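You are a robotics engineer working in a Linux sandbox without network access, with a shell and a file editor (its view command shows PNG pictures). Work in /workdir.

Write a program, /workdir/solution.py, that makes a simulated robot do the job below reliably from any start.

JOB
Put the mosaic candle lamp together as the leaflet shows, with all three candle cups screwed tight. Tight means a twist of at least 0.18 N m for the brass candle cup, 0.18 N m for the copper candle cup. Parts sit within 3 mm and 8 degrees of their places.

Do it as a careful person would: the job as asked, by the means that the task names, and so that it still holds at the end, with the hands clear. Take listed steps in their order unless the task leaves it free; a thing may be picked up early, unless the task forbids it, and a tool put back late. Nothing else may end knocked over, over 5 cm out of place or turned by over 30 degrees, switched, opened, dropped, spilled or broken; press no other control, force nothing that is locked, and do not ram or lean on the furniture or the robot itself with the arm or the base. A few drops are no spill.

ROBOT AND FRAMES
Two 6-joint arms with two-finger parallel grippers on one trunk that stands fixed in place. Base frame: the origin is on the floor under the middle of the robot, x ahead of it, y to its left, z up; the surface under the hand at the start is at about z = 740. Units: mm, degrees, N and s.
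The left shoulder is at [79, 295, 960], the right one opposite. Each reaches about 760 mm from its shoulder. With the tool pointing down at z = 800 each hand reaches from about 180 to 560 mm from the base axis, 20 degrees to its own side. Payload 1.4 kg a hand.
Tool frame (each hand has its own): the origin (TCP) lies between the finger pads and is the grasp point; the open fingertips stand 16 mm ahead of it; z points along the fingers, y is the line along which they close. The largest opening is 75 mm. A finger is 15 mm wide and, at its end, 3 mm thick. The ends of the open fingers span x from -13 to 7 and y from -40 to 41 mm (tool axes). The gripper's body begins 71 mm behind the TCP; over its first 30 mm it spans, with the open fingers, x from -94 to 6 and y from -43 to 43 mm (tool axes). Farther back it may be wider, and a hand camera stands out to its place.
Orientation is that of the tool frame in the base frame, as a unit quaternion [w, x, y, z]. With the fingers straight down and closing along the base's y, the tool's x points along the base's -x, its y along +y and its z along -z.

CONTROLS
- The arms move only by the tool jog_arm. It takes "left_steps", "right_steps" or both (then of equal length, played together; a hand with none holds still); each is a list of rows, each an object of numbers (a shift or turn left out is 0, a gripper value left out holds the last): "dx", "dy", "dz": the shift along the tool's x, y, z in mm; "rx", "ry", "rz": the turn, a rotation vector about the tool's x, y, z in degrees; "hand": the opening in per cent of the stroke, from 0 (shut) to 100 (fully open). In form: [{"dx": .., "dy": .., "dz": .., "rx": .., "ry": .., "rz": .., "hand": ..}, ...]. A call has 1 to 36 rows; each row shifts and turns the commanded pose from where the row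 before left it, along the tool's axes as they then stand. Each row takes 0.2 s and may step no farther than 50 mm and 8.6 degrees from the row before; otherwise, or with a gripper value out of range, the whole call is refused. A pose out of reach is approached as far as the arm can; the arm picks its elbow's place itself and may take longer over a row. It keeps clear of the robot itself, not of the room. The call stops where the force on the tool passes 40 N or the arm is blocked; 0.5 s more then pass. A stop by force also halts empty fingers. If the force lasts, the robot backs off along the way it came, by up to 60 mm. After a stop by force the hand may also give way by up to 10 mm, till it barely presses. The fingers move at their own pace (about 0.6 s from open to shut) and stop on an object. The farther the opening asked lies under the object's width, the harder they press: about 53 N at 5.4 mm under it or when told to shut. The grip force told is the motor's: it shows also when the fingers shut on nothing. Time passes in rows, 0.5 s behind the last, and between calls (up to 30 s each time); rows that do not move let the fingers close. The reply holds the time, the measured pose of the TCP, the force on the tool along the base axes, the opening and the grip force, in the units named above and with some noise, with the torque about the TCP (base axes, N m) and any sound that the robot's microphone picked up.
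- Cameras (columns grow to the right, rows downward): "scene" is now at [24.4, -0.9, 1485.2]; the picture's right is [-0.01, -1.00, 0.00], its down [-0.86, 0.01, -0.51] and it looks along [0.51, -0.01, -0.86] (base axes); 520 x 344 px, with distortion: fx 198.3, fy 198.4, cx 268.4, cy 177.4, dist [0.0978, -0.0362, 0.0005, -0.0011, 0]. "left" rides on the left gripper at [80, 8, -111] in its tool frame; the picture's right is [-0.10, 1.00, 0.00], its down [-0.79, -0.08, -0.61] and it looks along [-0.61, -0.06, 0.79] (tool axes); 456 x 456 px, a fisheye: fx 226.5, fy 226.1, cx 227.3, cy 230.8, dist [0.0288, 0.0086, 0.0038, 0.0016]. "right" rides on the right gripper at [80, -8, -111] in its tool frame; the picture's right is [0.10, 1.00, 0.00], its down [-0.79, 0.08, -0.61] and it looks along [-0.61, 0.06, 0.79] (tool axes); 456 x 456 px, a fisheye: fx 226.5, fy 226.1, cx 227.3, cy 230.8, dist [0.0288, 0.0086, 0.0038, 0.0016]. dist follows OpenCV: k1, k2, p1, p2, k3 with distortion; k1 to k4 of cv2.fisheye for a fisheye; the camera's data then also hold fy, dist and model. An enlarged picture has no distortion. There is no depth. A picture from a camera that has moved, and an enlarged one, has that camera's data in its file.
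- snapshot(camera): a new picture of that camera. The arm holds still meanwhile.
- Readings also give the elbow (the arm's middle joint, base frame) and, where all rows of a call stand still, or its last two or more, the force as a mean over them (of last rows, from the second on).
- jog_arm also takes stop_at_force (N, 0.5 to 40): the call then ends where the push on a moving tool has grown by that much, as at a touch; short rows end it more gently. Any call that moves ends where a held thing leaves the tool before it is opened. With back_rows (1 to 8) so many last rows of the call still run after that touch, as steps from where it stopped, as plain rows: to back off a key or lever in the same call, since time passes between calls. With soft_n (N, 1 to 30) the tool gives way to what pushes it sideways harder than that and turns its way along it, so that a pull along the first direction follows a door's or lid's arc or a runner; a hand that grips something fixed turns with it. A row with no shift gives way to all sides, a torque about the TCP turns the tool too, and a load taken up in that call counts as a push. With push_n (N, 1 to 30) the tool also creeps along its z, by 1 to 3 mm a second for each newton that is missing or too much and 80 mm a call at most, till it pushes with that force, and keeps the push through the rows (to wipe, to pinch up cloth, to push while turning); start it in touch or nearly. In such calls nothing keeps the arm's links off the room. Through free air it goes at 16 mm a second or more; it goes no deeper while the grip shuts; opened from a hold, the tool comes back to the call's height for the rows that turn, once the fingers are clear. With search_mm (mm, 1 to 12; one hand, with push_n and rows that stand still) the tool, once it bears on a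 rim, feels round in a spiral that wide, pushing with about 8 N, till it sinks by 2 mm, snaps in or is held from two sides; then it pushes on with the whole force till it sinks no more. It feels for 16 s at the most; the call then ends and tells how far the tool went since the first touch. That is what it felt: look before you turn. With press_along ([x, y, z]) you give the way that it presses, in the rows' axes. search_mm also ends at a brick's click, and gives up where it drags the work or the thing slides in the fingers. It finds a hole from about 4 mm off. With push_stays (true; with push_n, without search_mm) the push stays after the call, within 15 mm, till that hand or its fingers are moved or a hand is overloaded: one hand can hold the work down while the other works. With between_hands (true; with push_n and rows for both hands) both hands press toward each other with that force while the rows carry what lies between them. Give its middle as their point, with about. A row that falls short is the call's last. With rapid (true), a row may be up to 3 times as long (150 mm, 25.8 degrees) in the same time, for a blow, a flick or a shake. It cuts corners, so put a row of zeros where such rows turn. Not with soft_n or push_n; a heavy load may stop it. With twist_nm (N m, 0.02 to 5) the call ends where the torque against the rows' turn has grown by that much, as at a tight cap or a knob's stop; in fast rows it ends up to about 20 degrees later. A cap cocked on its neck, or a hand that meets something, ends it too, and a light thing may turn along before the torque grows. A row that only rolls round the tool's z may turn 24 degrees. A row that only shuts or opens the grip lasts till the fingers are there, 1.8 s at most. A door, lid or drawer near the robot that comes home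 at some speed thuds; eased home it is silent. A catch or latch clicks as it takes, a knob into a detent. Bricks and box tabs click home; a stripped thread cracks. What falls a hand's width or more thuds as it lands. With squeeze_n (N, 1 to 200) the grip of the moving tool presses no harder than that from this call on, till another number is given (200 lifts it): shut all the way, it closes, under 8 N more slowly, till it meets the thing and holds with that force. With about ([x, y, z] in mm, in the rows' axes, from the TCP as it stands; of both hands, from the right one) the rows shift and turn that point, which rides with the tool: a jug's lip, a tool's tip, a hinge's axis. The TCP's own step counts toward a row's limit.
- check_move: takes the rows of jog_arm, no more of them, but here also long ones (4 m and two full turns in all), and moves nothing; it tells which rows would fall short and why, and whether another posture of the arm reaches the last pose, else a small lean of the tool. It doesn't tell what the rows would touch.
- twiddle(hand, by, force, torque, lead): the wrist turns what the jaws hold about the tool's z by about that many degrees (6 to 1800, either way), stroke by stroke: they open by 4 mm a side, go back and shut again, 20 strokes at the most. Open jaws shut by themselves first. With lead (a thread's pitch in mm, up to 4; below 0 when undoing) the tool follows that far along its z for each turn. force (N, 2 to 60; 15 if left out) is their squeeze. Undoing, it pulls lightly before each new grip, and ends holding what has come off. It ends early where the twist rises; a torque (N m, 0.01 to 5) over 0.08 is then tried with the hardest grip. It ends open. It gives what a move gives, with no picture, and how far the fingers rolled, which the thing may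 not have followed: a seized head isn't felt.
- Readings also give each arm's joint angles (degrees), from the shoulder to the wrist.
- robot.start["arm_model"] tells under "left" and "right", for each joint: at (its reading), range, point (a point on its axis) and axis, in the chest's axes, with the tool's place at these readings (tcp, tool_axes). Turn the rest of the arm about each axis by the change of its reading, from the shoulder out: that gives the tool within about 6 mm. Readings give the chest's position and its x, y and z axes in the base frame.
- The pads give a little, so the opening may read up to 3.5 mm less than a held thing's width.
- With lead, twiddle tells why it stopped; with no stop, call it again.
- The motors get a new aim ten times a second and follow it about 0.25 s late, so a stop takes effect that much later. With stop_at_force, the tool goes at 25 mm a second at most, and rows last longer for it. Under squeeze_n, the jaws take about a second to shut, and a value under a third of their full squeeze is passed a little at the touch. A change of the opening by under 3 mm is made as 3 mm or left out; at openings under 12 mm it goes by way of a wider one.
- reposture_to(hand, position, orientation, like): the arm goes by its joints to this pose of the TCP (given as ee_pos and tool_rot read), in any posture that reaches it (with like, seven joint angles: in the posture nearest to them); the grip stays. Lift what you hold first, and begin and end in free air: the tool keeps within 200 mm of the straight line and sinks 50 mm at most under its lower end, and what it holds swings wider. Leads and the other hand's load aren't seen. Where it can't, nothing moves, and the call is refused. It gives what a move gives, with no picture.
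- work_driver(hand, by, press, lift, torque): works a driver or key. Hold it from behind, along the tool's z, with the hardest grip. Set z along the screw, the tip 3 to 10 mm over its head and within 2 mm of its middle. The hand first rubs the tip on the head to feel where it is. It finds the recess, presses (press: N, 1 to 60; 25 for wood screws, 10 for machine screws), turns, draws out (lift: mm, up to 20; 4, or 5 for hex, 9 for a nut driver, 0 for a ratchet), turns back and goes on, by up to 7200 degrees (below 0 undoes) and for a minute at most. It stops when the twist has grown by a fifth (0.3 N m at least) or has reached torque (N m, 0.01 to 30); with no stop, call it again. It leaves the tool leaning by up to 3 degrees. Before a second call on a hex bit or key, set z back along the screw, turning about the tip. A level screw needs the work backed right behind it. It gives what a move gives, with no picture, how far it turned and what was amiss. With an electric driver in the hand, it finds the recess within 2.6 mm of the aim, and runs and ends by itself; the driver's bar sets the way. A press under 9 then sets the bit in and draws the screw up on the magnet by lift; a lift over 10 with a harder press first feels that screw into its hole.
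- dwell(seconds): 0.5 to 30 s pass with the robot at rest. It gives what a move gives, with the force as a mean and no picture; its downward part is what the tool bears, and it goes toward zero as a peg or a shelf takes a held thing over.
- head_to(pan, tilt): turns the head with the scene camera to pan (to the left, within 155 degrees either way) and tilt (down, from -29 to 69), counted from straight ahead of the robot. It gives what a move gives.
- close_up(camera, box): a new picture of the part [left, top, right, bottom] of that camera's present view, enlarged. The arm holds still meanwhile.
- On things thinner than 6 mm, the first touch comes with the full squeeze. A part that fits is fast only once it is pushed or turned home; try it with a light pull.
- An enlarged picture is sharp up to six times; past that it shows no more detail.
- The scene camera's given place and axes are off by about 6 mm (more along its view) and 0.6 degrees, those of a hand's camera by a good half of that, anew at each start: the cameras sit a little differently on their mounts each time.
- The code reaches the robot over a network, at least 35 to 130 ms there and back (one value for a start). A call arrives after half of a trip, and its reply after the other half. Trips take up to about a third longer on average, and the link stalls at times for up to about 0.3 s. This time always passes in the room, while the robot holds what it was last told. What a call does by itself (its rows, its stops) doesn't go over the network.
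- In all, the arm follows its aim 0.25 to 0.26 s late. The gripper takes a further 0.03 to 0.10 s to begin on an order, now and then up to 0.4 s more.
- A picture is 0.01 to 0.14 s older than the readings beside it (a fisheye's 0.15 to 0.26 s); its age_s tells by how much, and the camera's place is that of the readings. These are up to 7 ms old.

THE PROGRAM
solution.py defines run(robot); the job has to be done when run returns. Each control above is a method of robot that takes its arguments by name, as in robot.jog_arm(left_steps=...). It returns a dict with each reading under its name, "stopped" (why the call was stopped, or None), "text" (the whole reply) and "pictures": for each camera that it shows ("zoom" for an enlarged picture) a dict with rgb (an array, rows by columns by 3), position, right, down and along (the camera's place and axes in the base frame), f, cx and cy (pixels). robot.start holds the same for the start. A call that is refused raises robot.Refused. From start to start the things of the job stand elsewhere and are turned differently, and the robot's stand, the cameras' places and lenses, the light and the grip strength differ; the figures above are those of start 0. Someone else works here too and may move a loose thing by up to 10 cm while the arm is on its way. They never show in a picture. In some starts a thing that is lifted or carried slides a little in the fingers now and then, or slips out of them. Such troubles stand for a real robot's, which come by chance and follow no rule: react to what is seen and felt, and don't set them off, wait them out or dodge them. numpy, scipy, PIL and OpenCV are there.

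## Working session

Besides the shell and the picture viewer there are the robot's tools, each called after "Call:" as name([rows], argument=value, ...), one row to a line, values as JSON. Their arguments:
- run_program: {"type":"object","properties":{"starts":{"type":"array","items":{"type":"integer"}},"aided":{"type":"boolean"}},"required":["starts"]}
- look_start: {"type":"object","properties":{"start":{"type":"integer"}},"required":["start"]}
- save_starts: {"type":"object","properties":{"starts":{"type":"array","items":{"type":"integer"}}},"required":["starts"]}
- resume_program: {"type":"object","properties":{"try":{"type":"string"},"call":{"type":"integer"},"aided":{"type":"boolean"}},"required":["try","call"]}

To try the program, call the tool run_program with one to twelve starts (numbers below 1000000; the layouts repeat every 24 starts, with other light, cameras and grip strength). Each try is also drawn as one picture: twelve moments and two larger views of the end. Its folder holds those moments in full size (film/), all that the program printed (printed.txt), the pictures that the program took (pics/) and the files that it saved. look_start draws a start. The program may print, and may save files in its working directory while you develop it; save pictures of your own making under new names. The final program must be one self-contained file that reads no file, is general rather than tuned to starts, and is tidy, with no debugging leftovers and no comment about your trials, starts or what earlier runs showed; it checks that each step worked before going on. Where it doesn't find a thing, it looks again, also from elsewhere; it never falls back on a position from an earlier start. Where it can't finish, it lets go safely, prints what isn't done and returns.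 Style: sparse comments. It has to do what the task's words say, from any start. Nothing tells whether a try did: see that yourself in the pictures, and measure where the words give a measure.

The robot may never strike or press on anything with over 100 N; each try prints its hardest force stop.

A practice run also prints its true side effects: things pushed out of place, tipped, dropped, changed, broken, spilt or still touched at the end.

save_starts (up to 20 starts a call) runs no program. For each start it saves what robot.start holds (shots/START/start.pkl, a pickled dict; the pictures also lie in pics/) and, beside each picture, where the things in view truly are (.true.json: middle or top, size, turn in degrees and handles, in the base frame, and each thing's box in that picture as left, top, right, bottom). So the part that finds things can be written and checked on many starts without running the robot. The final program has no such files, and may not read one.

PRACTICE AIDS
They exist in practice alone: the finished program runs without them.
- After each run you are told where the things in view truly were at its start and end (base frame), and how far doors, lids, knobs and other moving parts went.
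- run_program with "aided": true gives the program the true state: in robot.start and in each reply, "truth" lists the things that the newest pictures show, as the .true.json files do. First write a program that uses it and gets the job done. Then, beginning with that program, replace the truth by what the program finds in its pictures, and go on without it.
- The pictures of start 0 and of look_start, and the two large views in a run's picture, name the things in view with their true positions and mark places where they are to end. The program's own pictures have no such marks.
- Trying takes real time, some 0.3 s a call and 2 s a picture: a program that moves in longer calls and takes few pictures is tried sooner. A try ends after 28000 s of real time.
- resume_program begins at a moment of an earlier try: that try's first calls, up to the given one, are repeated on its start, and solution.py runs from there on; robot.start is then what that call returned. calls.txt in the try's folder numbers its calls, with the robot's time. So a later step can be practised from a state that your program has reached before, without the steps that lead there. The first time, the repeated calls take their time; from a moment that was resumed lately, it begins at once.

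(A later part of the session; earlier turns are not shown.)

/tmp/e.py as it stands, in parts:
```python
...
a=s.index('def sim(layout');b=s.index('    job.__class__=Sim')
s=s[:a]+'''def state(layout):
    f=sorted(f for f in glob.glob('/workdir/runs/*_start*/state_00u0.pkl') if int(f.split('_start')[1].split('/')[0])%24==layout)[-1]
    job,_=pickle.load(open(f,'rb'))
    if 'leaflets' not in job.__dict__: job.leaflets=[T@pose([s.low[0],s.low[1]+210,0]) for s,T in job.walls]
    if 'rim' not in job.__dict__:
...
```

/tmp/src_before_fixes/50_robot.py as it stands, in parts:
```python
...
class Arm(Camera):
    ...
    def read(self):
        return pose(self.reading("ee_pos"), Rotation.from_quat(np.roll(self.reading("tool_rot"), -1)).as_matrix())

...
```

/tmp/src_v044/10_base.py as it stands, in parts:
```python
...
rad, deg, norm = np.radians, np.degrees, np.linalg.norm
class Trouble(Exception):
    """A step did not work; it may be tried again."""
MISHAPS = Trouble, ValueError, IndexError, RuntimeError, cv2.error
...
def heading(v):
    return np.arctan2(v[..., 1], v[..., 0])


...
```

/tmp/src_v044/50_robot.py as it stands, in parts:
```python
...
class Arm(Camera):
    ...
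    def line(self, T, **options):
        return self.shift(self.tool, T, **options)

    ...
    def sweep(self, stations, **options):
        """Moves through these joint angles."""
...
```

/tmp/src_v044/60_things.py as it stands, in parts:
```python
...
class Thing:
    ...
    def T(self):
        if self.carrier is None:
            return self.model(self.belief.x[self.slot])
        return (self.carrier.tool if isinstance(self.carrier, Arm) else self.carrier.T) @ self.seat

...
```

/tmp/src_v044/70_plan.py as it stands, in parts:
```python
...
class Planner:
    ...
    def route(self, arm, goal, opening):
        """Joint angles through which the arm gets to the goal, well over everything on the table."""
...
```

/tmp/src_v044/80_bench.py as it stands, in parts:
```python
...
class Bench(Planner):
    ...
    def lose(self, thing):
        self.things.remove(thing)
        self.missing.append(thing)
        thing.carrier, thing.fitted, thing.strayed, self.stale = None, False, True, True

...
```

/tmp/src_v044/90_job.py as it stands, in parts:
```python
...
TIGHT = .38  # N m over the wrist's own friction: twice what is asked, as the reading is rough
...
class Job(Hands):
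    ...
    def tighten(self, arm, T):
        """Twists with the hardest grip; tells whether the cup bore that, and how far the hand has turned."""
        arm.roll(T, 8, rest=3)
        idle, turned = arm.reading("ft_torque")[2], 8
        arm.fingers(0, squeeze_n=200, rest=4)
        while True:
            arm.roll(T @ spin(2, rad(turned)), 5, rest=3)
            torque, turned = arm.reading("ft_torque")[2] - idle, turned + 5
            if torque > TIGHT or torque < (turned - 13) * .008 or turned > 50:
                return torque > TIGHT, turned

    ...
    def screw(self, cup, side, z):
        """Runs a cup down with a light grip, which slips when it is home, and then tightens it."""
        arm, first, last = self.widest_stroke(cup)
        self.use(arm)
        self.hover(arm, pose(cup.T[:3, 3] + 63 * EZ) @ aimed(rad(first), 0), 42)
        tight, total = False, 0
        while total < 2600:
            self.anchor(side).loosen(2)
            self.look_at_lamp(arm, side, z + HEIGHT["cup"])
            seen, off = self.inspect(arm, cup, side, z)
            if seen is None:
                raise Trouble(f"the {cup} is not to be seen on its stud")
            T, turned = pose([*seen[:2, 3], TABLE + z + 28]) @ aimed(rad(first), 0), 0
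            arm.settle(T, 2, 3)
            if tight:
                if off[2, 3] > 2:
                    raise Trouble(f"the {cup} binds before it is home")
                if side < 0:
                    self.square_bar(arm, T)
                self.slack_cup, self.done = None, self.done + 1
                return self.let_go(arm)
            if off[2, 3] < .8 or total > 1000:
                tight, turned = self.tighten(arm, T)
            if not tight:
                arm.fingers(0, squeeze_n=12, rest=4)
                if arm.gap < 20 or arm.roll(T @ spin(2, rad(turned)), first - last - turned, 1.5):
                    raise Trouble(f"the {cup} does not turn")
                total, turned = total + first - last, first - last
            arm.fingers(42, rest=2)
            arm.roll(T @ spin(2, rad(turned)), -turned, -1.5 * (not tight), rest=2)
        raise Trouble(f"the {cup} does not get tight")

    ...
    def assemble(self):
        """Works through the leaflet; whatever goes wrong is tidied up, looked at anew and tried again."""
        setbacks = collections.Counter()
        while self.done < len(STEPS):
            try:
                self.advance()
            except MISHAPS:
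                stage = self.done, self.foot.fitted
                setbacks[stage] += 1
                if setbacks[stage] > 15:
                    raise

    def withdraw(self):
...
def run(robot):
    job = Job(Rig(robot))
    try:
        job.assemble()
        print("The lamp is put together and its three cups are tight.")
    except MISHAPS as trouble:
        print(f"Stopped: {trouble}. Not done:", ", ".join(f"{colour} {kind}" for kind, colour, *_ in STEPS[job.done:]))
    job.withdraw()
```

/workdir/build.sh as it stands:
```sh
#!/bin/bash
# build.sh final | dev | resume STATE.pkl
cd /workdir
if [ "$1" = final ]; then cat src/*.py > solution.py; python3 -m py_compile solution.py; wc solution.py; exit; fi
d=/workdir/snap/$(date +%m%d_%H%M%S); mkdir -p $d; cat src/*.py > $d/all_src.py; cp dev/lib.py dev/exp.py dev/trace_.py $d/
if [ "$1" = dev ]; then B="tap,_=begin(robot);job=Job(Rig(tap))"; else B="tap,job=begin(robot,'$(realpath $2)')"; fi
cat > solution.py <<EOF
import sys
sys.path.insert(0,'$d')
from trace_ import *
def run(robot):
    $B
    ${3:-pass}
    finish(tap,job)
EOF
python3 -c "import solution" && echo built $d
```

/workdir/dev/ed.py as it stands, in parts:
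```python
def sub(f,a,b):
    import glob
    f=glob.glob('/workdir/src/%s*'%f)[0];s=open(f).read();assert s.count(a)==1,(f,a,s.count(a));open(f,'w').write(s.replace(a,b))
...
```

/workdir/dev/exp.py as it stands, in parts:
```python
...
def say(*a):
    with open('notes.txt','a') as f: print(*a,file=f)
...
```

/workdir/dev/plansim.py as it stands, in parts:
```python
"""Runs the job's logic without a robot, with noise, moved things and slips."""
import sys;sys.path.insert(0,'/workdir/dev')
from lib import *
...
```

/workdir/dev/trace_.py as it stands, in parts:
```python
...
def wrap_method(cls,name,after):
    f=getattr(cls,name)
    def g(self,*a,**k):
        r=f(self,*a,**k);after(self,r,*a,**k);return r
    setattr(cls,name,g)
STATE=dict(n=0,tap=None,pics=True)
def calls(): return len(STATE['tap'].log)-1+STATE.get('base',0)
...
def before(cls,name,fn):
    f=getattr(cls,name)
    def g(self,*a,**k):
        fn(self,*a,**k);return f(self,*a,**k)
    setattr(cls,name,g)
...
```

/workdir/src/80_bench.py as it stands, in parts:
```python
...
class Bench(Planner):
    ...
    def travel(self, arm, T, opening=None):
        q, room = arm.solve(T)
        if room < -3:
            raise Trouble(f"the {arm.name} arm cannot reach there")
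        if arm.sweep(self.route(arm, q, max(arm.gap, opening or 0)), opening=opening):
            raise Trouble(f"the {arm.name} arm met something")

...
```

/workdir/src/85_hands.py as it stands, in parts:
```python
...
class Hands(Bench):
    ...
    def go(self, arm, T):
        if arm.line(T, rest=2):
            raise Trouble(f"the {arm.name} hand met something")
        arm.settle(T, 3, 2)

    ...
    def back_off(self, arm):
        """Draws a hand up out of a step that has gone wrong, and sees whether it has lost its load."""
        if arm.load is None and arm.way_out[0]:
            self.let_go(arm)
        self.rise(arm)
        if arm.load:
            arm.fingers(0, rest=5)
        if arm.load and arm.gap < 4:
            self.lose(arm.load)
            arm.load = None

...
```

View /workdir/runs/044_start1034/film.png

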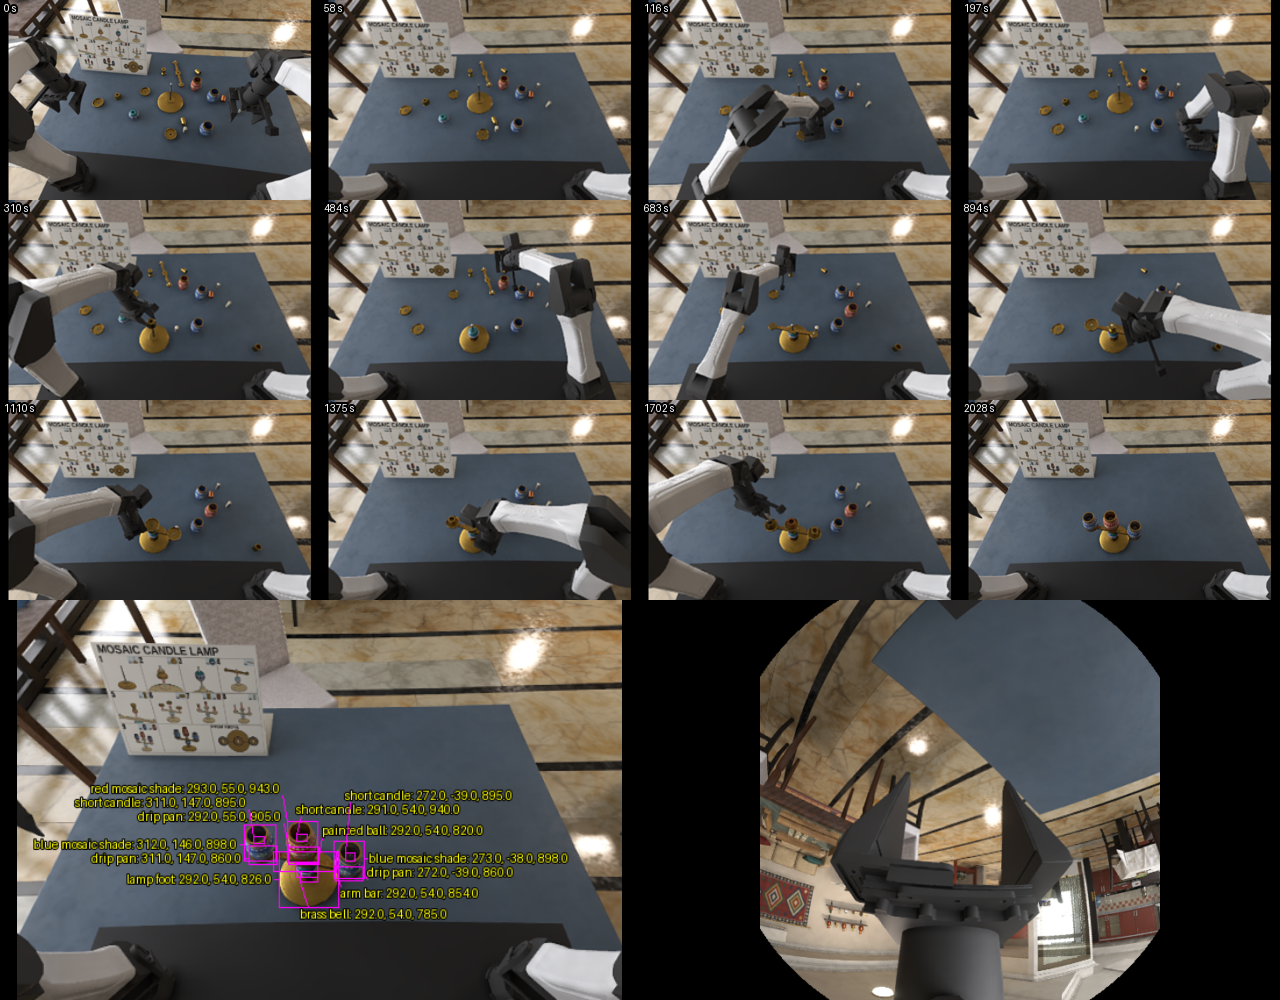

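```bash
cd /workdir; cat > /tmp/e2.py <<'EOF'
import sys; sys.path.insert(0,'/workdir/dev')
from ed import *
sub('80','''        if arm.sweep(self.route(arm, q, max(arm.gap, opening or 0)), opening=opening):
            raise Trouble(f"the {arm.name} arm met something")''','''        if stopped := arm.sweep(self.route(arm, q, max(arm.gap, opening or 0)), opening=opening):
            raise Trouble(f"the {arm.name} arm was stopped ({stopped})")''')
sub('85','''        if arm.line(T, rest=2):
            raise Trouble(f"the {arm.name} hand met something")''','''        if stopped := arm.line(T, rest=2):
            raise Trouble(f"the {arm.name} hand was stopped ({stopped})")''')
sub('85','''        if arm.load and arm.gap < 4:
            self.lose(arm.load)''','''        if arm.load and arm.gap < 4:
            print(f"The {arm.load} has fallen out of the hand.")
            self.lose(arm.load)''')
sub('90','''            except MISHAPS:
                stage = self.done, self.foot.fitted
                setbacks[stage] += 1
                if setbacks[stage] > 15:
                    raise
''','''            except MISHAPS as trouble:
                stage = self.done, self.foot.fitted
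                setbacks[stage] += 1
                if setbacks[stage] > 15:
                    raise
                print(f"Trying again: {trouble}.")
''')
sub('90','''"""Twists with the hardest grip; tells whether the cup bore that, and how far the hand has turned."""''','''"""Twists with the hardest grip; gives the torque that the cup bore, and how far the hand has turned."""''')
sub('90','return torque > TIGHT, turned','return torque, turned')
sub('90','''        tight, total = False, 0
''','''        torque, total = 0, 0
''')
sub('90','''            if tight:
                if off[2, 3] > 2:
                    raise Trouble(f"the {cup} binds before it is home")
''','''            if torque > TIGHT:
                if off[2, 3] > 2:
                    raise Trouble(f"the {cup} binds before it is home")
                print(f"The {cup} is tight at {torque:.2f} N m.")
''')
sub('90','''                tight, turned = self.tighten(arm, T)
            if not tight:''','''                torque, turned = self.tighten(arm, T)
            if torque <= TIGHT:''')
sub('90','-1.5 * (not tight)','-1.5 * (torque <= TIGHT)')
EOF
python3 /tmp/e2.py; cat >> dev/trace_.py <<'EOF'
def angles(job,tag):
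    tr=STATE['tap'].truth or [];f=[t for t in tr if 'foot' in t['name']];b=[t for t in tr if t['name']=='arm bar']
    say('  ANGLES',tag,calls(),'foot believed %.1f'%deg(heading(job.foot.T[:3,0])),'true',f and f[0]['yaw'],'bar believed %.1f'%deg(heading(job.bar.T[:3,0])),'true',b and b[0]['yaw'])
before(Job,'square_bar',lambda s,*a:angles(s,'before'));wrap_method(Job,'square_bar',lambda s,r,*a:angles(s,'squared'))
wrap_method(Job,'confirm',lambda s,r,t,*a:s.bar.fitted and angles(s,str(t)));wrap_method(Job,'screw',lambda s,r,t,*a:angles(s,'screwed '+str(t)))
EOF
cat > /tmp/unused.py <<'EOF'
import ast,re,collections,glob
s=''.join(open(f).read() for f in sorted(glob.glob('/workdir/src/*.py')));t=ast.parse(s)
loads=collections.Counter();stores=collections.defaultdict(int)
for n in ast.walk(t):
    if isinstance(n,ast.Name): 
        if isinstance(n.ctx,ast.Load): loads[n.id]+=1
        else: stores[n.id]=n.lineno
    if isinstance(n,ast.Attribute):
        if isinstance(n.ctx,ast.Load): loads[n.attr]+=1
        else: stores[n.attr]=n.lineno
    if isinstance(n,(ast.FunctionDef,ast.ClassDef)): stores[n.name]=n.lineno
print([(k,v) for k,v in stores.items() if not loads[k] and not k.startswith('_')])
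for f in ast.walk(t):
    if isinstance(f,ast.FunctionDef):
        L={n.id for n in ast.walk(f) if isinstance(n,ast.Name) and isinstance(n.ctx,ast.Load)}
        S={n.id for n in ast.walk(f) if isinstance(n,ast.Name) and isinstance(n.ctx,ast.Store)}|{a.arg for a in f.args.args}
        u=S-L-{'_','self'}
        if u: print(f.name,u)
EOF
python3 /tmp/unused.py; grep -n "tight" src/90_job.py; grep -n "tighten\|def screw" dev/plansim.py
```

```text
[]
edges {'eye'}
edges {'eye', 'step'}
259:    def tighten(self, arm, T):
280:        """Runs a cup down with a light grip, which slips when it is home, and then tightens it."""
296:                print(f"The {cup} is tight at {torque:.2f} N m.")
302:                torque, turned = self.tighten(arm, T)
310:        raise Trouble(f"the {cup} does not get tight")
357:        print("The lamp is put together and its three cups are tight.")
65:    def screw(s,cup,side,z):
```

```bash
cd /workdir; ./build.sh dev
```

```text
built /workdir/snap/1227_204050
```

Call:
run_program(starts=[1034,1044,1045,1046,1047,1048,1049,1050,1051,1052,1053,1055], aided=true)

```text
start 1034: the program ran to its end; ended at 2131 s after 1462 calls; force stops 0; side effects: none; picture: runs/045_start1034/film.png
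truly, at the start (base frame, mm): lamp foot middle [500.0, 30.0, 826.0], turned -90.0 degrees; brass bell middle [505.0, 331.0, 753.0], turned -79.0 degrees; painted ball middle [394.0, 214.0, 762.0], turned -8.0 degrees; arm bar middle [720.0, -1.0, 752.0], turned -165.0 degrees; brass column middle [709.0, 90.0, 762.0], turned -47.0 degrees; drip pan middle [555.0, 182.0, 746.0], turned 157.0 degrees; short candle middle [600.0, -310.0, 761.0], turned 74.0 degrees; blue mosaic shade middle [343.0, -157.0, 780.0], turned -125.0 degrees; drip pan middle [309.0, 12.0, 746.0], turned -165.0 degrees; short candle middle [475.0, -345.0, 761.0], turned -171.0 degrees; blue mosaic shade middle [540.0, -201.0, 780.0], turned 1.0 degrees; drip pan middle [453.0, 428.0, 746.0], turned 7.0 degrees; short candle middle [333.0, -57.0, 761.0], turned -169.0 degrees; red mosaic shade middle [614.0, -110.0, 780.0], turned 75.0 degrees; brass candle cup middle [382.0, -49.0, 754.0], turned 16.0 degrees; brass candle cup middle [735.0, -125.0, 754.0], turned 39.0 degrees
truly, at the end (base frame, mm): lamp foot middle [292.0, 90.0, 826.0], turned -116.0 degrees; brass bell middle [292.0, 90.0, 785.0], turned 86.0 degrees; painted ball middle [293.0, 90.0, 820.0], turned -22.0 degrees; arm bar middle [292.0, 90.0, 854.0], turned 66.0 degrees; brass column middle [292.0, 91.0, 876.0], turned 171.0 degrees; drip pan middle [254.0, 4.0, 860.0], turned 138.0 degrees; short candle middle [292.0, 90.0, 940.0], turned 81.0 degrees; blue mosaic shade middle [332.0, 176.0, 898.0], turned -49.0 degrees; drip pan middle [293.0, 90.0, 905.0], turned -143.0 degrees; short candle middle [254.0, 3.0, 895.0], turned -124.0 degrees; blue mosaic shade middle [255.0, 4.0, 898.0], turned 50.0 degrees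; drip pan middle [331.0, 177.0, 860.0], turned 46.0 degrees; short candle middle [331.0, 177.0, 895.0], turned -153.0 degrees; red mosaic shade middle [292.0, 91.0, 943.0], turned 92.0 degrees
Trying again: the brass cup is not where it was.
Trying again: the brass pan is not in its place.
The brass cup is tight at 0.48 N m.
The brass cup is tight at 0.39 N m.
The copper cup is tight at 0.39 N m.

start 1044: the program ran to its end; ended at 1931 s after 1318 calls; force stops 0; side effects: none; picture: runs/045_start1044/film.png
truly, at the start (base frame, mm): lamp foot middle [468.0, -16.0, 826.0], turned -172.0 degrees; brass bell middle [313.0, -78.0, 753.0], turned 78.0 degrees; painted ball middle [465.0, 241.0, 762.0], turned 11.0 degrees; arm bar middle [657.0, 146.0, 752.0], turned -93.0 degrees; brass column middle [604.0, 39.0, 762.0], turned 170.0 degrees; drip pan middle [478.0, 153.0, 746.0], turned 142.0 degrees; short candle middle [422.0, -235.0, 761.0], turned 27.0 degrees; blue mosaic shade middle [564.0, -469.0, 780.0], turned 95.0 degrees; drip pan middle [337.0, 185.0, 746.0], turned 119.0 degrees; short candle middle [627.0, -117.0, 761.0], turned 40.0 degrees; blue mosaic shade middle [718.0, -166.0, 780.0], turned 100.0 degrees; drip pan middle [440.0, 393.0, 746.0], turned -97.0 degrees; short candle middle [296.0, -231.0, 761.0], turned 1.0 degrees; red mosaic shade middle [713.0, -326.0, 780.0], turned 91.0 degrees; brass candle cup middle [570.0, -195.0, 754.0], turned 16.0 degrees; brass candle cup middle [488.0, -154.0, 754.0], turned 175.0 degrees
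truly, at the end (base frame, mm): lamp foot middle [289.0, -30.0, 826.0], turned -176.0 degrees; brass bell middle [289.0, -29.0, 785.0], turned 65.0 degrees; painted ball middle [289.0, -30.0, 820.0], turned -25.0 degrees; arm bar middle [289.0, -29.0, 854.0], turned -85.0 degrees; brass column middle [289.0, -29.0, 876.0], turned 154.0 degrees; drip pan middle [298.0, -124.0, 860.0], turned 156.0 degrees; short candle middle [297.0, -125.0, 895.0], turned -117.0 degrees; blue mosaic shade middle [298.0, -123.0, 898.0], turned 160.0 degrees; drip pan middle [288.0, -29.0, 905.0], turned 169.0 degrees; short candle middle [281.0, 65.0, 895.0], turned 145.0 degrees; blue mosaic shade middle [281.0, 66.0, 898.0], turned 116.0 degrees; drip pan middle [281.0, 65.0, 860.0], turned -151.0 degrees; short candle middle [288.0, -30.0, 940.0], turned 104.0 degrees; red mosaic shade middle [288.0, -28.0, 943.0], turned 115.0 degrees; brass candle cup middle [281.0, 65.0, 875.0], turned 10.0 degrees
The brass cup is tight at 0.40 N m.
The brass cup is tight at 0.46 N m.
The copper cup is tight at 0.49 N m.

start 1045: the program ran to its end; ended at 1947 s after 1345 calls; force stops 0; side effects: none; picture: runs/045_start1045/film.png
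truly, at the start (base frame, mm): lamp foot middle [348.0, 58.0, 826.0], turned 21.0 degrees; brass bell middle [637.0, 71.0, 753.0], turned -96.0 degrees; painted ball middle [481.0, 258.0, 762.0], turned -154.0 degrees; arm bar middle [577.0, 235.0, 752.0], turned -91.0 degrees; brass column middle [382.0, 188.0, 762.0], turned 35.0 degrees; drip pan middle [558.0, 465.0, 746.0], turned -15.0 degrees; short candle middle [527.0, -183.0, 761.0], turned 17.0 degrees; blue mosaic shade middle [746.0, 110.0, 780.0], turned -9.0 degrees; drip pan middle [346.0, 336.0, 746.0], turned -77.0 degrees; short candle middle [562.0, -224.0, 761.0], turned 154.0 degrees; blue mosaic shade middle [626.0, -123.0, 780.0], turned 131.0 degrees; drip pan middle [550.0, -24.0, 746.0], turned -63.0 degrees; short candle middle [628.0, -2.0, 761.0], turned -47.0 degrees; red mosaic shade middle [392.0, -373.0, 780.0], turned -126.0 degrees; brass candle cup middle [514.0, -278.0, 754.0], turned -140.0 degrees; brass candle cup middle [289.0, -102.0, 754.0], turned -100.0 degrees
truly, at the end (base frame, mm): lamp foot middle [273.0, 62.0, 826.0], turned -9.0 degrees; brass bell middle [273.0, 61.0, 785.0], turned -52.0 degrees; painted ball middle [272.0, 62.0, 820.0], turned 175.0 degrees; arm bar middle [273.0, 62.0, 854.0], turned 82.0 degrees; brass column middle [272.0, 62.0, 876.0], turned 27.0 degrees; drip pan middle [285.0, 156.0, 860.0], turned -90.0 degrees; short candle middle [273.0, 62.0, 940.0], turned 127.0 degrees; blue mosaic shade middle [286.0, 155.0, 898.0], turned -28.0 degrees; drip pan middle [273.0, 61.0, 905.0], turned -23.0 degrees; short candle middle [260.0, -32.0, 895.0], turned -124.0 degrees; blue mosaic shade middle [261.0, -31.0, 898.0], turned 153.0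 degrees; drip pan middle [260.0, -32.0, 860.0], turned -21.0 degrees; short candle middle [286.0, 156.0, 895.0], turned 38.0 degrees; red mosaic shade middle [272.0, 62.0, 943.0], turned -27.0 degrees; brass candle cup middle [260.0, -32.0, 875.0], turned 127.0 degrees; brass candle cup middle [285.0, 156.0, 875.0], turned -102.0 degrees
The brass cup is tight at 0.42 N m.
The brass cup is tight at 0.42 N m.
The copper cup is tight at 0.45 N m.

start 1046: the program ran to its end; ended at 1766 s after 1252 calls; force stops 0; side effects: none; picture: runs/045_start1046/film.png
truly, at the start (base frame, mm): lamp foot middle [477.0, -85.0, 826.0], turned -77.0 degrees; brass bell middle [299.0, 82.0, 753.0], turned -116.0 degrees; painted ball middle [554.0, 325.0, 762.0], turned -111.0 degrees; arm bar middle [638.0, 89.0, 752.0], turned -102.0 degrees; brass column middle [445.0, 57.0, 762.0], turned -75.0 degrees; drip pan middle [423.0, 328.0, 746.0], turned -110.0 degrees; short candle middle [718.0, -264.0, 761.0], turned -104.0 degrees; blue mosaic shade middle [434.0, -474.0, 780.0], turned -16.0 degrees; drip pan middle [291.0, 217.0, 746.0], turned -100.0 degrees; short candle middle [413.0, -310.0, 761.0], turned -37.0 degrees; blue mosaic shade middle [641.0, -170.0, 780.0], turned -161.0 degrees; drip pan middle [504.0, 166.0, 746.0], turned 70.0 degrees; short candle middle [467.0, -199.0, 761.0], turned -55.0 degrees; red mosaic shade middle [648.0, -314.0, 780.0], turned -61.0 degrees; brass candle cup middle [534.0, 68.0, 754.0], turned 119.0 degrees; brass candle cup middle [344.0, -385.0, 754.0], turned 146.0 degrees
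truly, at the end (base frame, mm): lamp foot middle [271.0, -30.0, 826.0], turned -62.0 degrees; brass bell middle [272.0, -31.0, 785.0], turned -110.0 degrees; painted ball middle [271.0, -30.0, 820.0], turned 22.0 degrees; arm bar middle [271.0, -30.0, 854.0], turned -64.0 degrees; brass column middle [271.0, -30.0, 876.0], turned -165.0 degrees; drip pan middle [230.0, 55.0, 860.0], turned -144.0 degrees; short candle middle [271.0, -30.0, 940.0], turned 11.0 degrees; blue mosaic shade middle [314.0, -116.0, 898.0], turned 9.0 degrees; drip pan middle [313.0, -115.0, 860.0], turned 147.0 degrees; short candle middle [314.0, -115.0, 895.0], turned -23.0 degrees; blue mosaic shade middle [230.0, 56.0, 898.0], turned -114.0 degrees; drip pan middle [271.0, -30.0, 905.0], turned 66.0 degrees; short candle middle [229.0, 56.0, 895.0], turned 52.0 degrees; red mosaic shade middle [272.0, -30.0, 943.0], turned 5.0 degrees; brass candle cup middle [229.0, 55.0, 875.0], turned -108.0 degrees
Trying again: the brass pan is not where it was.
The brass cup is tight at 0.49 N m.
Trying again: the brass cup has slipped.
The brass cup has fallen out of the hand.
Trying again: the brass cup lies otherwise than it seemed.
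The brass cup is tight at 0.43 N m.
The copper cup is tight at 0.44 N m.

start 1047: the program ran to its end; ended at 1995 s after 1345 calls; force stops 0; side effects: none; picture: runs/045_start1047/film.png
truly, at the start (base frame, mm): lamp foot middle [550.0, -70.0, 826.0], turned -90.0 degrees; brass bell middle [452.0, 87.0, 753.0], turned 113.0 degrees; painted ball middle [416.0, 181.0, 762.0], turned -80.0 degrees; arm bar middle [531.0, 184.0, 752.0], turned -93.0 degrees; brass column middle [529.0, -175.0, 762.0], turned 98.0 degrees; drip pan middle [314.0, 260.0, 746.0], turned 3.0 degrees; short candle middle [460.0, -435.0, 761.0], turned -9.0 degrees; blue mosaic shade middle [627.0, -251.0, 780.0], turned -179.0 degrees; drip pan middle [694.0, -70.0, 746.0], turned -52.0 degrees; short candle middle [387.0, -17.0, 761.0], turned -144.0 degrees; blue mosaic shade middle [708.0, -164.0, 780.0], turned 11.0 degrees; drip pan middle [574.0, 374.0, 746.0], turned -157.0 degrees; short candle middle [431.0, -122.0, 761.0], turned 138.0 degrees; red mosaic shade middle [621.0, -444.0, 780.0], turned -139.0 degrees; brass candle cup middle [375.0, -193.0, 754.0], turned -173.0 degrees; brass candle cup middle [558.0, -291.0, 754.0], turned 42.0 degrees
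truly, at the end (base frame, mm): lamp foot middle [331.0, 27.0, 826.0], turned -59.0 degrees; brass bell middle [331.0, 26.0, 785.0], turned -7.0 degrees; painted ball middle [331.0, 26.0, 820.0], turned 88.0 degrees; arm bar middle [331.0, 27.0, 854.0], turned 121.0 degrees; brass column middle [331.0, 28.0, 876.0], turned 149.0 degrees; drip pan middle [331.0, 27.0, 905.0], turned 49.0 degrees; blue mosaic shade middle [381.0, -53.0, 898.0], turned -159.0 degrees; drip pan middle [380.0, -54.0, 860.0], turned -104.0 degrees; short candle middle [282.0, 109.0, 895.0], turned -125.0 degrees; blue mosaic shade middle [283.0, 109.0, 898.0], turned 11.0 degrees; drip pan middle [283.0, 109.0, 860.0], turned 154.0 degrees; red mosaic shade middle [332.0, 28.0, 943.0], turned -27.0 degrees
Trying again: the brass bell has slipped.
The brass bell has fallen out of the hand.
Trying again: the brass cup lies otherwise than it seemed.
The brass cup is tight at 0.47 N m.
The brass cup is tight at 0.40 N m.
The copper cup is tight at 0.42 N m.

start 1048: the program ran to its end; ended at 1910 s after 1379 calls; force stops 0; side effects: none; picture: runs/045_start1048/film.png
truly, at the start (base frame, mm): lamp foot middle [366.0, -59.0, 826.0], turned -73.0 degrees; brass bell middle [508.0, 230.0, 753.0], turned 59.0 degrees; painted ball middle [410.0, 191.0, 762.0], turned -134.0 degrees; arm bar middle [633.0, 307.0, 752.0], turned -98.0 degrees; brass column middle [615.0, 99.0, 762.0], turned 62.0 degrees; drip pan middle [388.0, 297.0, 746.0], turned -156.0 degrees; short candle middle [638.0, -132.0, 761.0], turned -172.0 degrees; blue mosaic shade middle [491.0, -444.0, 780.0], turned -112.0 degrees; drip pan middle [435.0, 103.0, 746.0], turned 170.0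 degrees; short candle middle [472.0, -179.0, 761.0], turned 41.0 degrees; blue mosaic shade middle [667.0, -291.0, 780.0], turned -164.0 degrees; drip pan middle [531.0, 354.0, 746.0], turned -99.0 degrees; short candle middle [288.0, -207.0, 761.0], turned -8.0 degrees; red mosaic shade middle [440.0, -264.0, 780.0], turned 93.0 degrees; brass candle cup middle [724.0, -98.0, 754.0], turned 76.0 degrees; brass candle cup middle [556.0, -316.0, 754.0], turned 107.0 degrees
truly, at the end (base frame, mm): lamp foot middle [291.0, -2.0, 826.0], turned -89.0 degrees; brass bell middle [291.0, -2.0, 785.0], turned 29.0 degrees; painted ball middle [291.0, -2.0, 820.0], turned 28.0 degrees; arm bar middle [291.0, -2.0, 854.0], turned 92.0 degrees; brass column middle [291.0, -1.0, 876.0], turned 2.0 degrees; drip pan middle [291.0, -1.0, 905.0], turned 107.0 degrees; short candle middle [288.0, 93.0, 895.0], turned -102.0 degrees; blue mosaic shade middle [295.0, -97.0, 898.0], turned -111.0 degrees; drip pan middle [293.0, -97.0, 860.0], turned 144.0 degrees; short candle middle [291.0, -1.0, 940.0], turned 22.0 degrees; blue mosaic shade middle [289.0, 94.0, 898.0], turned -122.0 degrees; drip pan middle [288.0, 93.0, 860.0], turned -147.0 degrees; short candle middle [293.0, -97.0, 895.0], turned 176.0 degrees; red mosaic shade middle [291.0, -1.0, 943.0], turned 173.0 degrees; brass candle cup middle [288.0, 93.0, 875.0], turned -123.0 degrees; copper candle cup middle [291.0, -2.0, 920.0], turned -1.0 degrees
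Trying again: the brass pan is not where it was.
Trying again: the brass cup lies otherwise than it seemed.
The brass cup is tight at 0.43 N m.
The brass cup is tight at 0.40 N m.
The copper cup is tight at 0.39 N m.

start 1049: the program ran to its end; ended at 2172 s after 1478 calls; force stops 0; side effects: none; picture: runs/045_start1049/film.png
truly, at the start (base frame, mm): lamp foot middle [500.0, -74.0, 826.0], turned -93.0 degrees; brass bell middle [375.0, 22.0, 753.0], turned -63.0 degrees; painted ball middle [500.0, 92.0, 762.0], turned -41.0 degrees; arm bar middle [633.0, 172.0, 752.0], turned -100.0 degrees; brass column middle [610.0, -38.0, 762.0], turned -20.0 degrees; drip pan middle [245.0, 184.0, 746.0], turned -18.0 degrees; short candle middle [512.0, -530.0, 761.0], turned -173.0 degrees; blue mosaic shade middle [724.0, -63.0, 780.0], turned -125.0 degrees; drip pan middle [395.0, 188.0, 746.0], turned 33.0 degrees; short candle middle [447.0, -239.0, 761.0], turned -25.0 degrees; blue mosaic shade middle [568.0, -278.0, 780.0], turned -10.0 degrees; drip pan middle [545.0, 353.0, 746.0], turned -14.0 degrees; short candle middle [609.0, -178.0, 761.0], turned 159.0 degrees; red mosaic shade middle [517.0, -418.0, 780.0], turned -62.0 degrees; brass candle cup middle [330.0, -201.0, 754.0], turned -20.0 degrees; brass candle cup middle [360.0, -134.0, 754.0], turned -150.0 degrees
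truly, at the end (base frame, mm): lamp foot middle [291.0, 1.0, 826.0], turned -98.0 degrees; brass bell middle [290.0, 1.0, 785.0], turned 160.0 degrees; painted ball middle [291.0, 1.0, 820.0], turned 150.0 degrees; arm bar middle [291.0, 1.0, 854.0], turned -98.0 degrees; brass column middle [291.0, 1.0, 876.0], turned 75.0 degrees; drip pan middle [278.0, -92.0, 860.0], turned -125.0 degrees; short candle middle [279.0, -92.0, 895.0], turned -42.0 degrees; blue mosaic shade middle [305.0, 96.0, 898.0], turned -12.0 degrees; drip pan middle [291.0, 1.0, 905.0], turned 0.0 degrees; short candle middle [291.0, 1.0, 940.0], turned -53.0 degrees; blue mosaic shade middle [280.0, -92.0, 898.0], turned 23.0 degrees; drip pan middle [304.0, 95.0, 860.0], turned -64.0 degrees; short candle middle [304.0, 95.0, 895.0], turned -149.0 degrees; red mosaic shade middle [292.0, 1.0, 943.0], turned 29.0 degrees; brass candle cup middle [304.0, 95.0, 875.0], turned 28.0 degrees
Trying again: the brass cup lies otherwise than it seemed.
Trying again: the brass foot is not where it was.
Trying again: the brass bar has slipped.
The brass bar has fallen out of the hand.
Trying again: the brass pan has slipped.
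The brass pan has fallen out of the hand.
The brass cup is tight at 0.50 N m.
The brass cup is tight at 0.43 N m.
The copper cup is tight at 0.40 N m.
Trying again: the blue shade sits badly in the hand.

start 1050: the program ran to its end; ended at 1887 s after 1260 calls; force stops 0; side effects: none; picture: runs/045_start1050/film.png
truly, at the start (base frame, mm): lamp foot middle [382.0, -8.0, 826.0], turned -101.0 degrees; brass bell middle [529.0, -83.0, 753.0], turned -80.0 degrees; painted ball middle [405.0, 461.0, 762.0], turned -101.0 degrees; arm bar middle [542.0, 297.0, 752.0], turned -109.0 degrees; brass column middle [547.0, 55.0, 762.0], turned -174.0 degrees; drip pan middle [274.0, 342.0, 746.0], turned -91.0 degrees; short candle middle [416.0, 107.0, 761.0], turned -147.0 degrees; blue mosaic shade middle [616.0, -90.0, 780.0], turned -58.0 degrees; drip pan middle [326.0, 225.0, 746.0], turned 169.0 degrees; short candle middle [485.0, 130.0, 761.0], turned 17.0 degrees; blue mosaic shade middle [464.0, -419.0, 780.0], turned 26.0 degrees; drip pan middle [678.0, 100.0, 746.0], turned -174.0 degrees; short candle middle [518.0, -229.0, 761.0], turned -88.0 degrees; red mosaic shade middle [700.0, -194.0, 780.0], turned 55.0 degrees; brass candle cup middle [264.0, -279.0, 754.0], turned -136.0 degrees; brass candle cup middle [393.0, -193.0, 754.0], turned 135.0 degrees
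truly, at the end (base frame, mm): lamp foot middle [285.0, -4.0, 826.0], turned -86.0 degrees; brass bell middle [285.0, -3.0, 785.0], turned 99.0 degrees; painted ball middle [285.0, -4.0, 820.0], turned 30.0 degrees; arm bar middle [286.0, -4.0, 854.0], turned -86.0 degrees; brass column middle [286.0, -3.0, 876.0], turned 145.0 degrees; drip pan middle [279.0, 91.0, 860.0], turned -143.0 degrees; short candle middle [285.0, -4.0, 940.0], turned -114.0 degrees; blue mosaic shade middle [280.0, 92.0, 898.0], turned -75.0 degrees; drip pan middle [286.0, -4.0, 905.0], turned -129.0 degrees; short candle middle [279.0, 91.0, 895.0], turned 20.0 degrees; blue mosaic shade middle [293.0, -97.0, 898.0], turned 35.0 degrees; drip pan middle [293.0, -98.0, 860.0], turned -92.0 degrees; short candle middle [293.0, -98.0, 895.0], turned -124.0 degrees; red mosaic shade middle [287.0, -3.0, 943.0], turned 58.0 degrees; brass candle cup middle [279.0, 91.0, 875.0], turned -119.0 degrees; copper candle cup middle [285.0, -4.0, 920.0], turned -41.0 degrees
Trying again: the brass pan has slipped.
The brass pan has fallen out of the hand.
The brass cup is tight at 0.40 N m.
The brass cup is tight at 0.47 N m.
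The copper cup is tight at 0.39 N m.

start 1051: the program ran to its end; ended at 2203 s after 1550 calls; force stops 0; side effects: none; picture: runs/045_start1051/film.png
truly, at the start (base frame, mm): lamp foot middle [660.0, -174.0, 826.0], turned 3.0 degrees; brass bell middle [552.0, 353.0, 753.0], turned 41.0 degrees; painted ball middle [480.0, 219.0, 762.0], turned -69.0 degrees; arm bar middle [660.0, 199.0, 752.0], turned -84.0 degrees; brass column middle [402.0, 25.0, 762.0], turned 3.0 degrees; drip pan middle [440.0, 114.0, 746.0], turned 167.0 degrees; short candle middle [380.0, -48.0, 761.0], turned 65.0 degrees; blue mosaic shade middle [310.0, -19.0, 780.0], turned -165.0 degrees; drip pan middle [544.0, 15.0, 746.0], turned -108.0 degrees; short candle middle [423.0, -44.0, 761.0], turned -39.0 degrees; blue mosaic shade middle [520.0, -102.0, 780.0], turned -66.0 degrees; drip pan middle [392.0, 316.0, 746.0], turned 61.0 degrees; short candle middle [611.0, -323.0, 761.0], turned -93.0 degrees; red mosaic shade middle [445.0, -312.0, 780.0], turned -162.0 degrees; brass candle cup middle [405.0, -238.0, 754.0], turned 160.0 degrees; brass candle cup middle [539.0, -319.0, 754.0], turned -158.0 degrees
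truly, at the end (base frame, mm): lamp foot middle [322.0, -68.0, 826.0], turned 28.0 degrees; brass bell middle [323.0, -69.0, 785.0], turned -12.0 degrees; painted ball middle [322.0, -69.0, 820.0], turned 99.0 degrees; arm bar middle [323.0, -68.0, 854.0], turned 118.0 degrees; brass column middle [323.0, -68.0, 876.0], turned -15.0 degrees; drip pan middle [323.0, -68.0, 905.0], turned -173.0 degrees; short candle middle [277.0, 15.0, 895.0], turned 3.0 degrees; blue mosaic shade middle [369.0, -151.0, 898.0], turned 153.0 degrees; drip pan middle [368.0, -151.0, 860.0], turned -109.0 degrees; blue mosaic shade middle [278.0, 16.0, 898.0], turned 82.0 degrees; drip pan middle [278.0, 15.0, 860.0], turned -129.0 degrees; red mosaic shade middle [324.0, -67.0, 943.0], turned -144.0 degrees
The brass cup is tight at 0.41 N m.
The brass cup is tight at 0.45 N m.
The copper cup is tight at 0.39 N m.

start 1052: the program ran to its end; ended at 1914 s after 1356 calls; force stops 0; side effects: none; picture: runs/045_start1052/film.png
truly, at the start (base frame, mm): lamp foot middle [733.0, -63.0, 826.0], turned -25.0 degrees; brass bell middle [507.0, 45.0, 753.0], turned 39.0 degrees; painted ball middle [415.0, 74.0, 762.0], turned 93.0 degrees; arm bar middle [471.0, 244.0, 752.0], turned 106.0 degrees; brass column middle [565.0, 332.0, 762.0], turned -87.0 degrees; drip pan middle [233.0, 188.0, 746.0], turned -59.0 degrees; short candle middle [325.0, -17.0, 761.0], turned 22.0 degrees; blue mosaic shade middle [538.0, -112.0, 780.0], turned 2.0 degrees; drip pan middle [397.0, 444.0, 746.0], turned 63.0 degrees; short candle middle [368.0, -252.0, 761.0], turned 118.0 degrees; blue mosaic shade middle [467.0, -226.0, 780.0], turned 65.0 degrees; drip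 pan middle [563.0, 457.0, 746.0], turned 60.0 degrees; short candle middle [605.0, 2.0, 761.0], turned 71.0 degrees; red mosaic shade middle [308.0, -179.0, 780.0], turned 130.0 degrees; brass candle cup middle [597.0, -217.0, 754.0], turned 50.0 degrees; brass candle cup middle [370.0, 17.0, 754.0], turned -3.0 degrees
truly, at the end (base frame, mm): lamp foot middle [306.0, 28.0, 826.0], turned -26.0 degrees; brass bell middle [306.0, 27.0, 785.0], turned 72.0 degrees; painted ball middle [305.0, 28.0, 820.0], turned 57.0 degrees; arm bar middle [306.0, 28.0, 854.0], turned -114.0 degrees; brass column middle [306.0, 29.0, 876.0], turned -142.0 degrees; drip pan middle [267.0, -59.0, 860.0], turned -82.0 degrees; short candle middle [267.0, -59.0, 895.0], turned 101.0 degrees; blue mosaic shade middle [267.0, -58.0, 898.0], turned 138.0 degrees; drip pan middle [306.0, 29.0, 905.0], turned -12.0 degrees; short candle middle [306.0, 29.0, 940.0], turned 153.0 degrees; blue mosaic shade middle [346.0, 115.0, 898.0], turned 111.0 degrees; drip pan middle [344.0, 115.0, 860.0], turned 5.0 degrees; short candle middle [344.0, 115.0, 895.0], turned 65.0 degrees; red mosaic shade middle [307.0, 29.0, 943.0], turned 94.0 degrees; brass candle cup middle [344.0, 115.0, 875.0], turned -90.0 degrees; brass candle cup middle [267.0, -58.0, 875.0], turned -34.0 degrees
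The brass cup is tight at 0.42 N m.
The brass cup is tight at 0.44 N m.
The copper cup is tight at 0.46 N m.

start 1053: the program ran to its end; ended at 2015 s after 1377 calls; force stops 0; side effects: none; picture: runs/045_start1053/film.png
truly, at the start (base frame, mm): lamp foot middle [634.0, 32.0, 826.0], turned 122.0 degrees; brass bell middle [436.0, 169.0, 753.0], turned 15.0 degrees; painted ball middle [415.0, 437.0, 762.0], turned 42.0 degrees; arm bar middle [635.0, 283.0, 752.0], turned -99.0 degrees; brass column middle [347.0, 6.0, 762.0], turned -9.0 degrees; drip pan middle [257.0, 240.0, 746.0], turned 145.0 degrees; short candle middle [498.0, 8.0, 761.0], turned -167.0 degrees; blue mosaic shade middle [343.0, -136.0, 780.0], turned 110.0 degrees; drip pan middle [448.0, 291.0, 746.0], turned -168.0 degrees; short candle middle [500.0, 148.0, 761.0], turned 23.0 degrees; blue mosaic shade middle [510.0, -156.0, 780.0], turned -146.0 degrees; drip pan middle [304.0, 347.0, 746.0], turned -55.0 degrees; short candle middle [431.0, 26.0, 761.0], turned -143.0 degrees; red mosaic shade middle [598.0, -290.0, 780.0], turned 168.0 degrees; brass candle cup middle [427.0, -123.0, 754.0], turned -46.0 degrees; brass candle cup middle [378.0, -384.0, 754.0], turned 53.0 degrees
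truly, at the end (base frame, mm): lamp foot middle [289.0, 57.0, 826.0], turned 167.0 degrees; brass bell middle [290.0, 57.0, 785.0], turned -157.0 degrees; painted ball middle [289.0, 57.0, 820.0], turned -5.0 degrees; arm bar middle [289.0, 57.0, 854.0], turned -103.0 degrees; brass column middle [289.0, 58.0, 876.0], turned 169.0 degrees; drip pan middle [267.0, -35.0, 860.0], turned -7.0 degrees; short candle middle [267.0, -35.0, 895.0], turned -138.0 degrees; blue mosaic shade middle [312.0, 148.0, 898.0], turned 97.0 degrees; drip pan middle [289.0, 58.0, 905.0], turned 152.0 degrees; short candle middle [289.0, 57.0, 940.0], turned -49.0 degrees; blue mosaic shade middle [267.0, -33.0, 898.0], turned -131.0 degrees; drip pan middle [311.0, 149.0, 860.0], turned -55.0 degrees; short candle middle [311.0, 149.0, 895.0], turned -76.0 degrees; red mosaic shade middle [289.0, 59.0, 943.0], turned -174.0 degrees; brass candle cup middle [267.0, -35.0, 875.0], turned -84.0 degrees
The brass cup is tight at 0.43 N m.
The brass cup is tight at 0.46 N m.
Trying again: the copper cup lies otherwise than it seemed.
The copper cup is tight at 0.48 N m.

start 1055: the program ran to its end; ended at 2273 s after 1628 calls; force stops 0; side effects: none; picture: runs/045_start1055/film.png
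truly, at the start (base frame, mm): lamp foot middle [487.0, -252.0, 826.0], turned -130.0 degrees; brass bell middle [278.0, -206.0, 753.0], turned -159.0 degrees; painted ball middle [384.0, -119.0, 762.0], turned 148.0 degrees; arm bar middle [677.0, 10.0, 752.0], turned -43.0 degrees; brass column middle [643.0, -333.0, 762.0], turned 131.0 degrees; drip pan middle [724.0, 81.0, 746.0], turned -77.0 degrees; short candle middle [436.0, -708.0, 761.0], turned 21.0 degrees; blue mosaic shade middle [498.0, -488.0, 780.0], turned -29.0 degrees; drip pan middle [603.0, -170.0, 746.0], turned -120.0 degrees; short candle middle [189.0, -209.0, 761.0], turned 93.0 degrees; blue mosaic shade middle [334.0, -533.0, 780.0], turned 77.0 degrees; drip pan middle [451.0, 36.0, 746.0], turned -13.0 degrees; short candle middle [354.0, -447.0, 761.0], turned -167.0 degrees; red mosaic shade middle [331.0, -374.0, 780.0], turned 76.0 degrees; brass candle cup middle [174.0, -469.0, 754.0], turned 147.0 degrees; brass candle cup middle [247.0, -287.0, 754.0], turned -88.0 degrees
truly, at the end (base frame, mm): lamp foot middle [289.0, -55.0, 826.0], turned -172.0 degrees; brass bell middle [288.0, -55.0, 785.0], turned -175.0 degrees; painted ball middle [288.0, -55.0, 820.0], turned -18.0 degrees; arm bar middle [289.0, -55.0, 854.0], turned 98.0 degrees; brass column middle [289.0, -54.0, 876.0], turned -141.0 degrees; drip pan middle [275.0, 39.0, 860.0], turned -135.0 degrees; short candle middle [302.0, -149.0, 895.0], turned 119.0 degrees; blue mosaic shade middle [276.0, 40.0, 898.0], turned 89.0 degrees; drip pan middle [302.0, -148.0, 860.0], turned -180.0 degrees; short candle middle [276.0, 39.0, 895.0], turned 101.0 degrees; blue mosaic shade middle [303.0, -148.0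, 898.0], turned 95.0 degrees; drip pan middle [288.0, -55.0, 905.0], turned 30.0 degrees; short candle middle [288.0, -55.0, 940.0], turned -160.0 degrees; red mosaic shade middle [288.0, -54.0, 943.0], turned 75.0 degrees; brass candle cup middle [302.0, -149.0, 875.0], turned 22.0 degrees; brass candle cup middle [275.0, 39.0, 875.0], turned 17.0 degrees
Trying again: the brass pan sits badly in the hand.
The brass cup is tight at 0.44 N m.
Trying again: the brass cup is not where it was.
The brass cup is tight at 0.49 N m.
The copper cup is tight at 0.42 N m.
Trying again: the white candle is not where it was.
Trying again: the white candle is not where it was.
Trying again: the white candle is not where it was.
Trying again: the white candle is not where it was.
Trying again: the white candle is not where it was.
```

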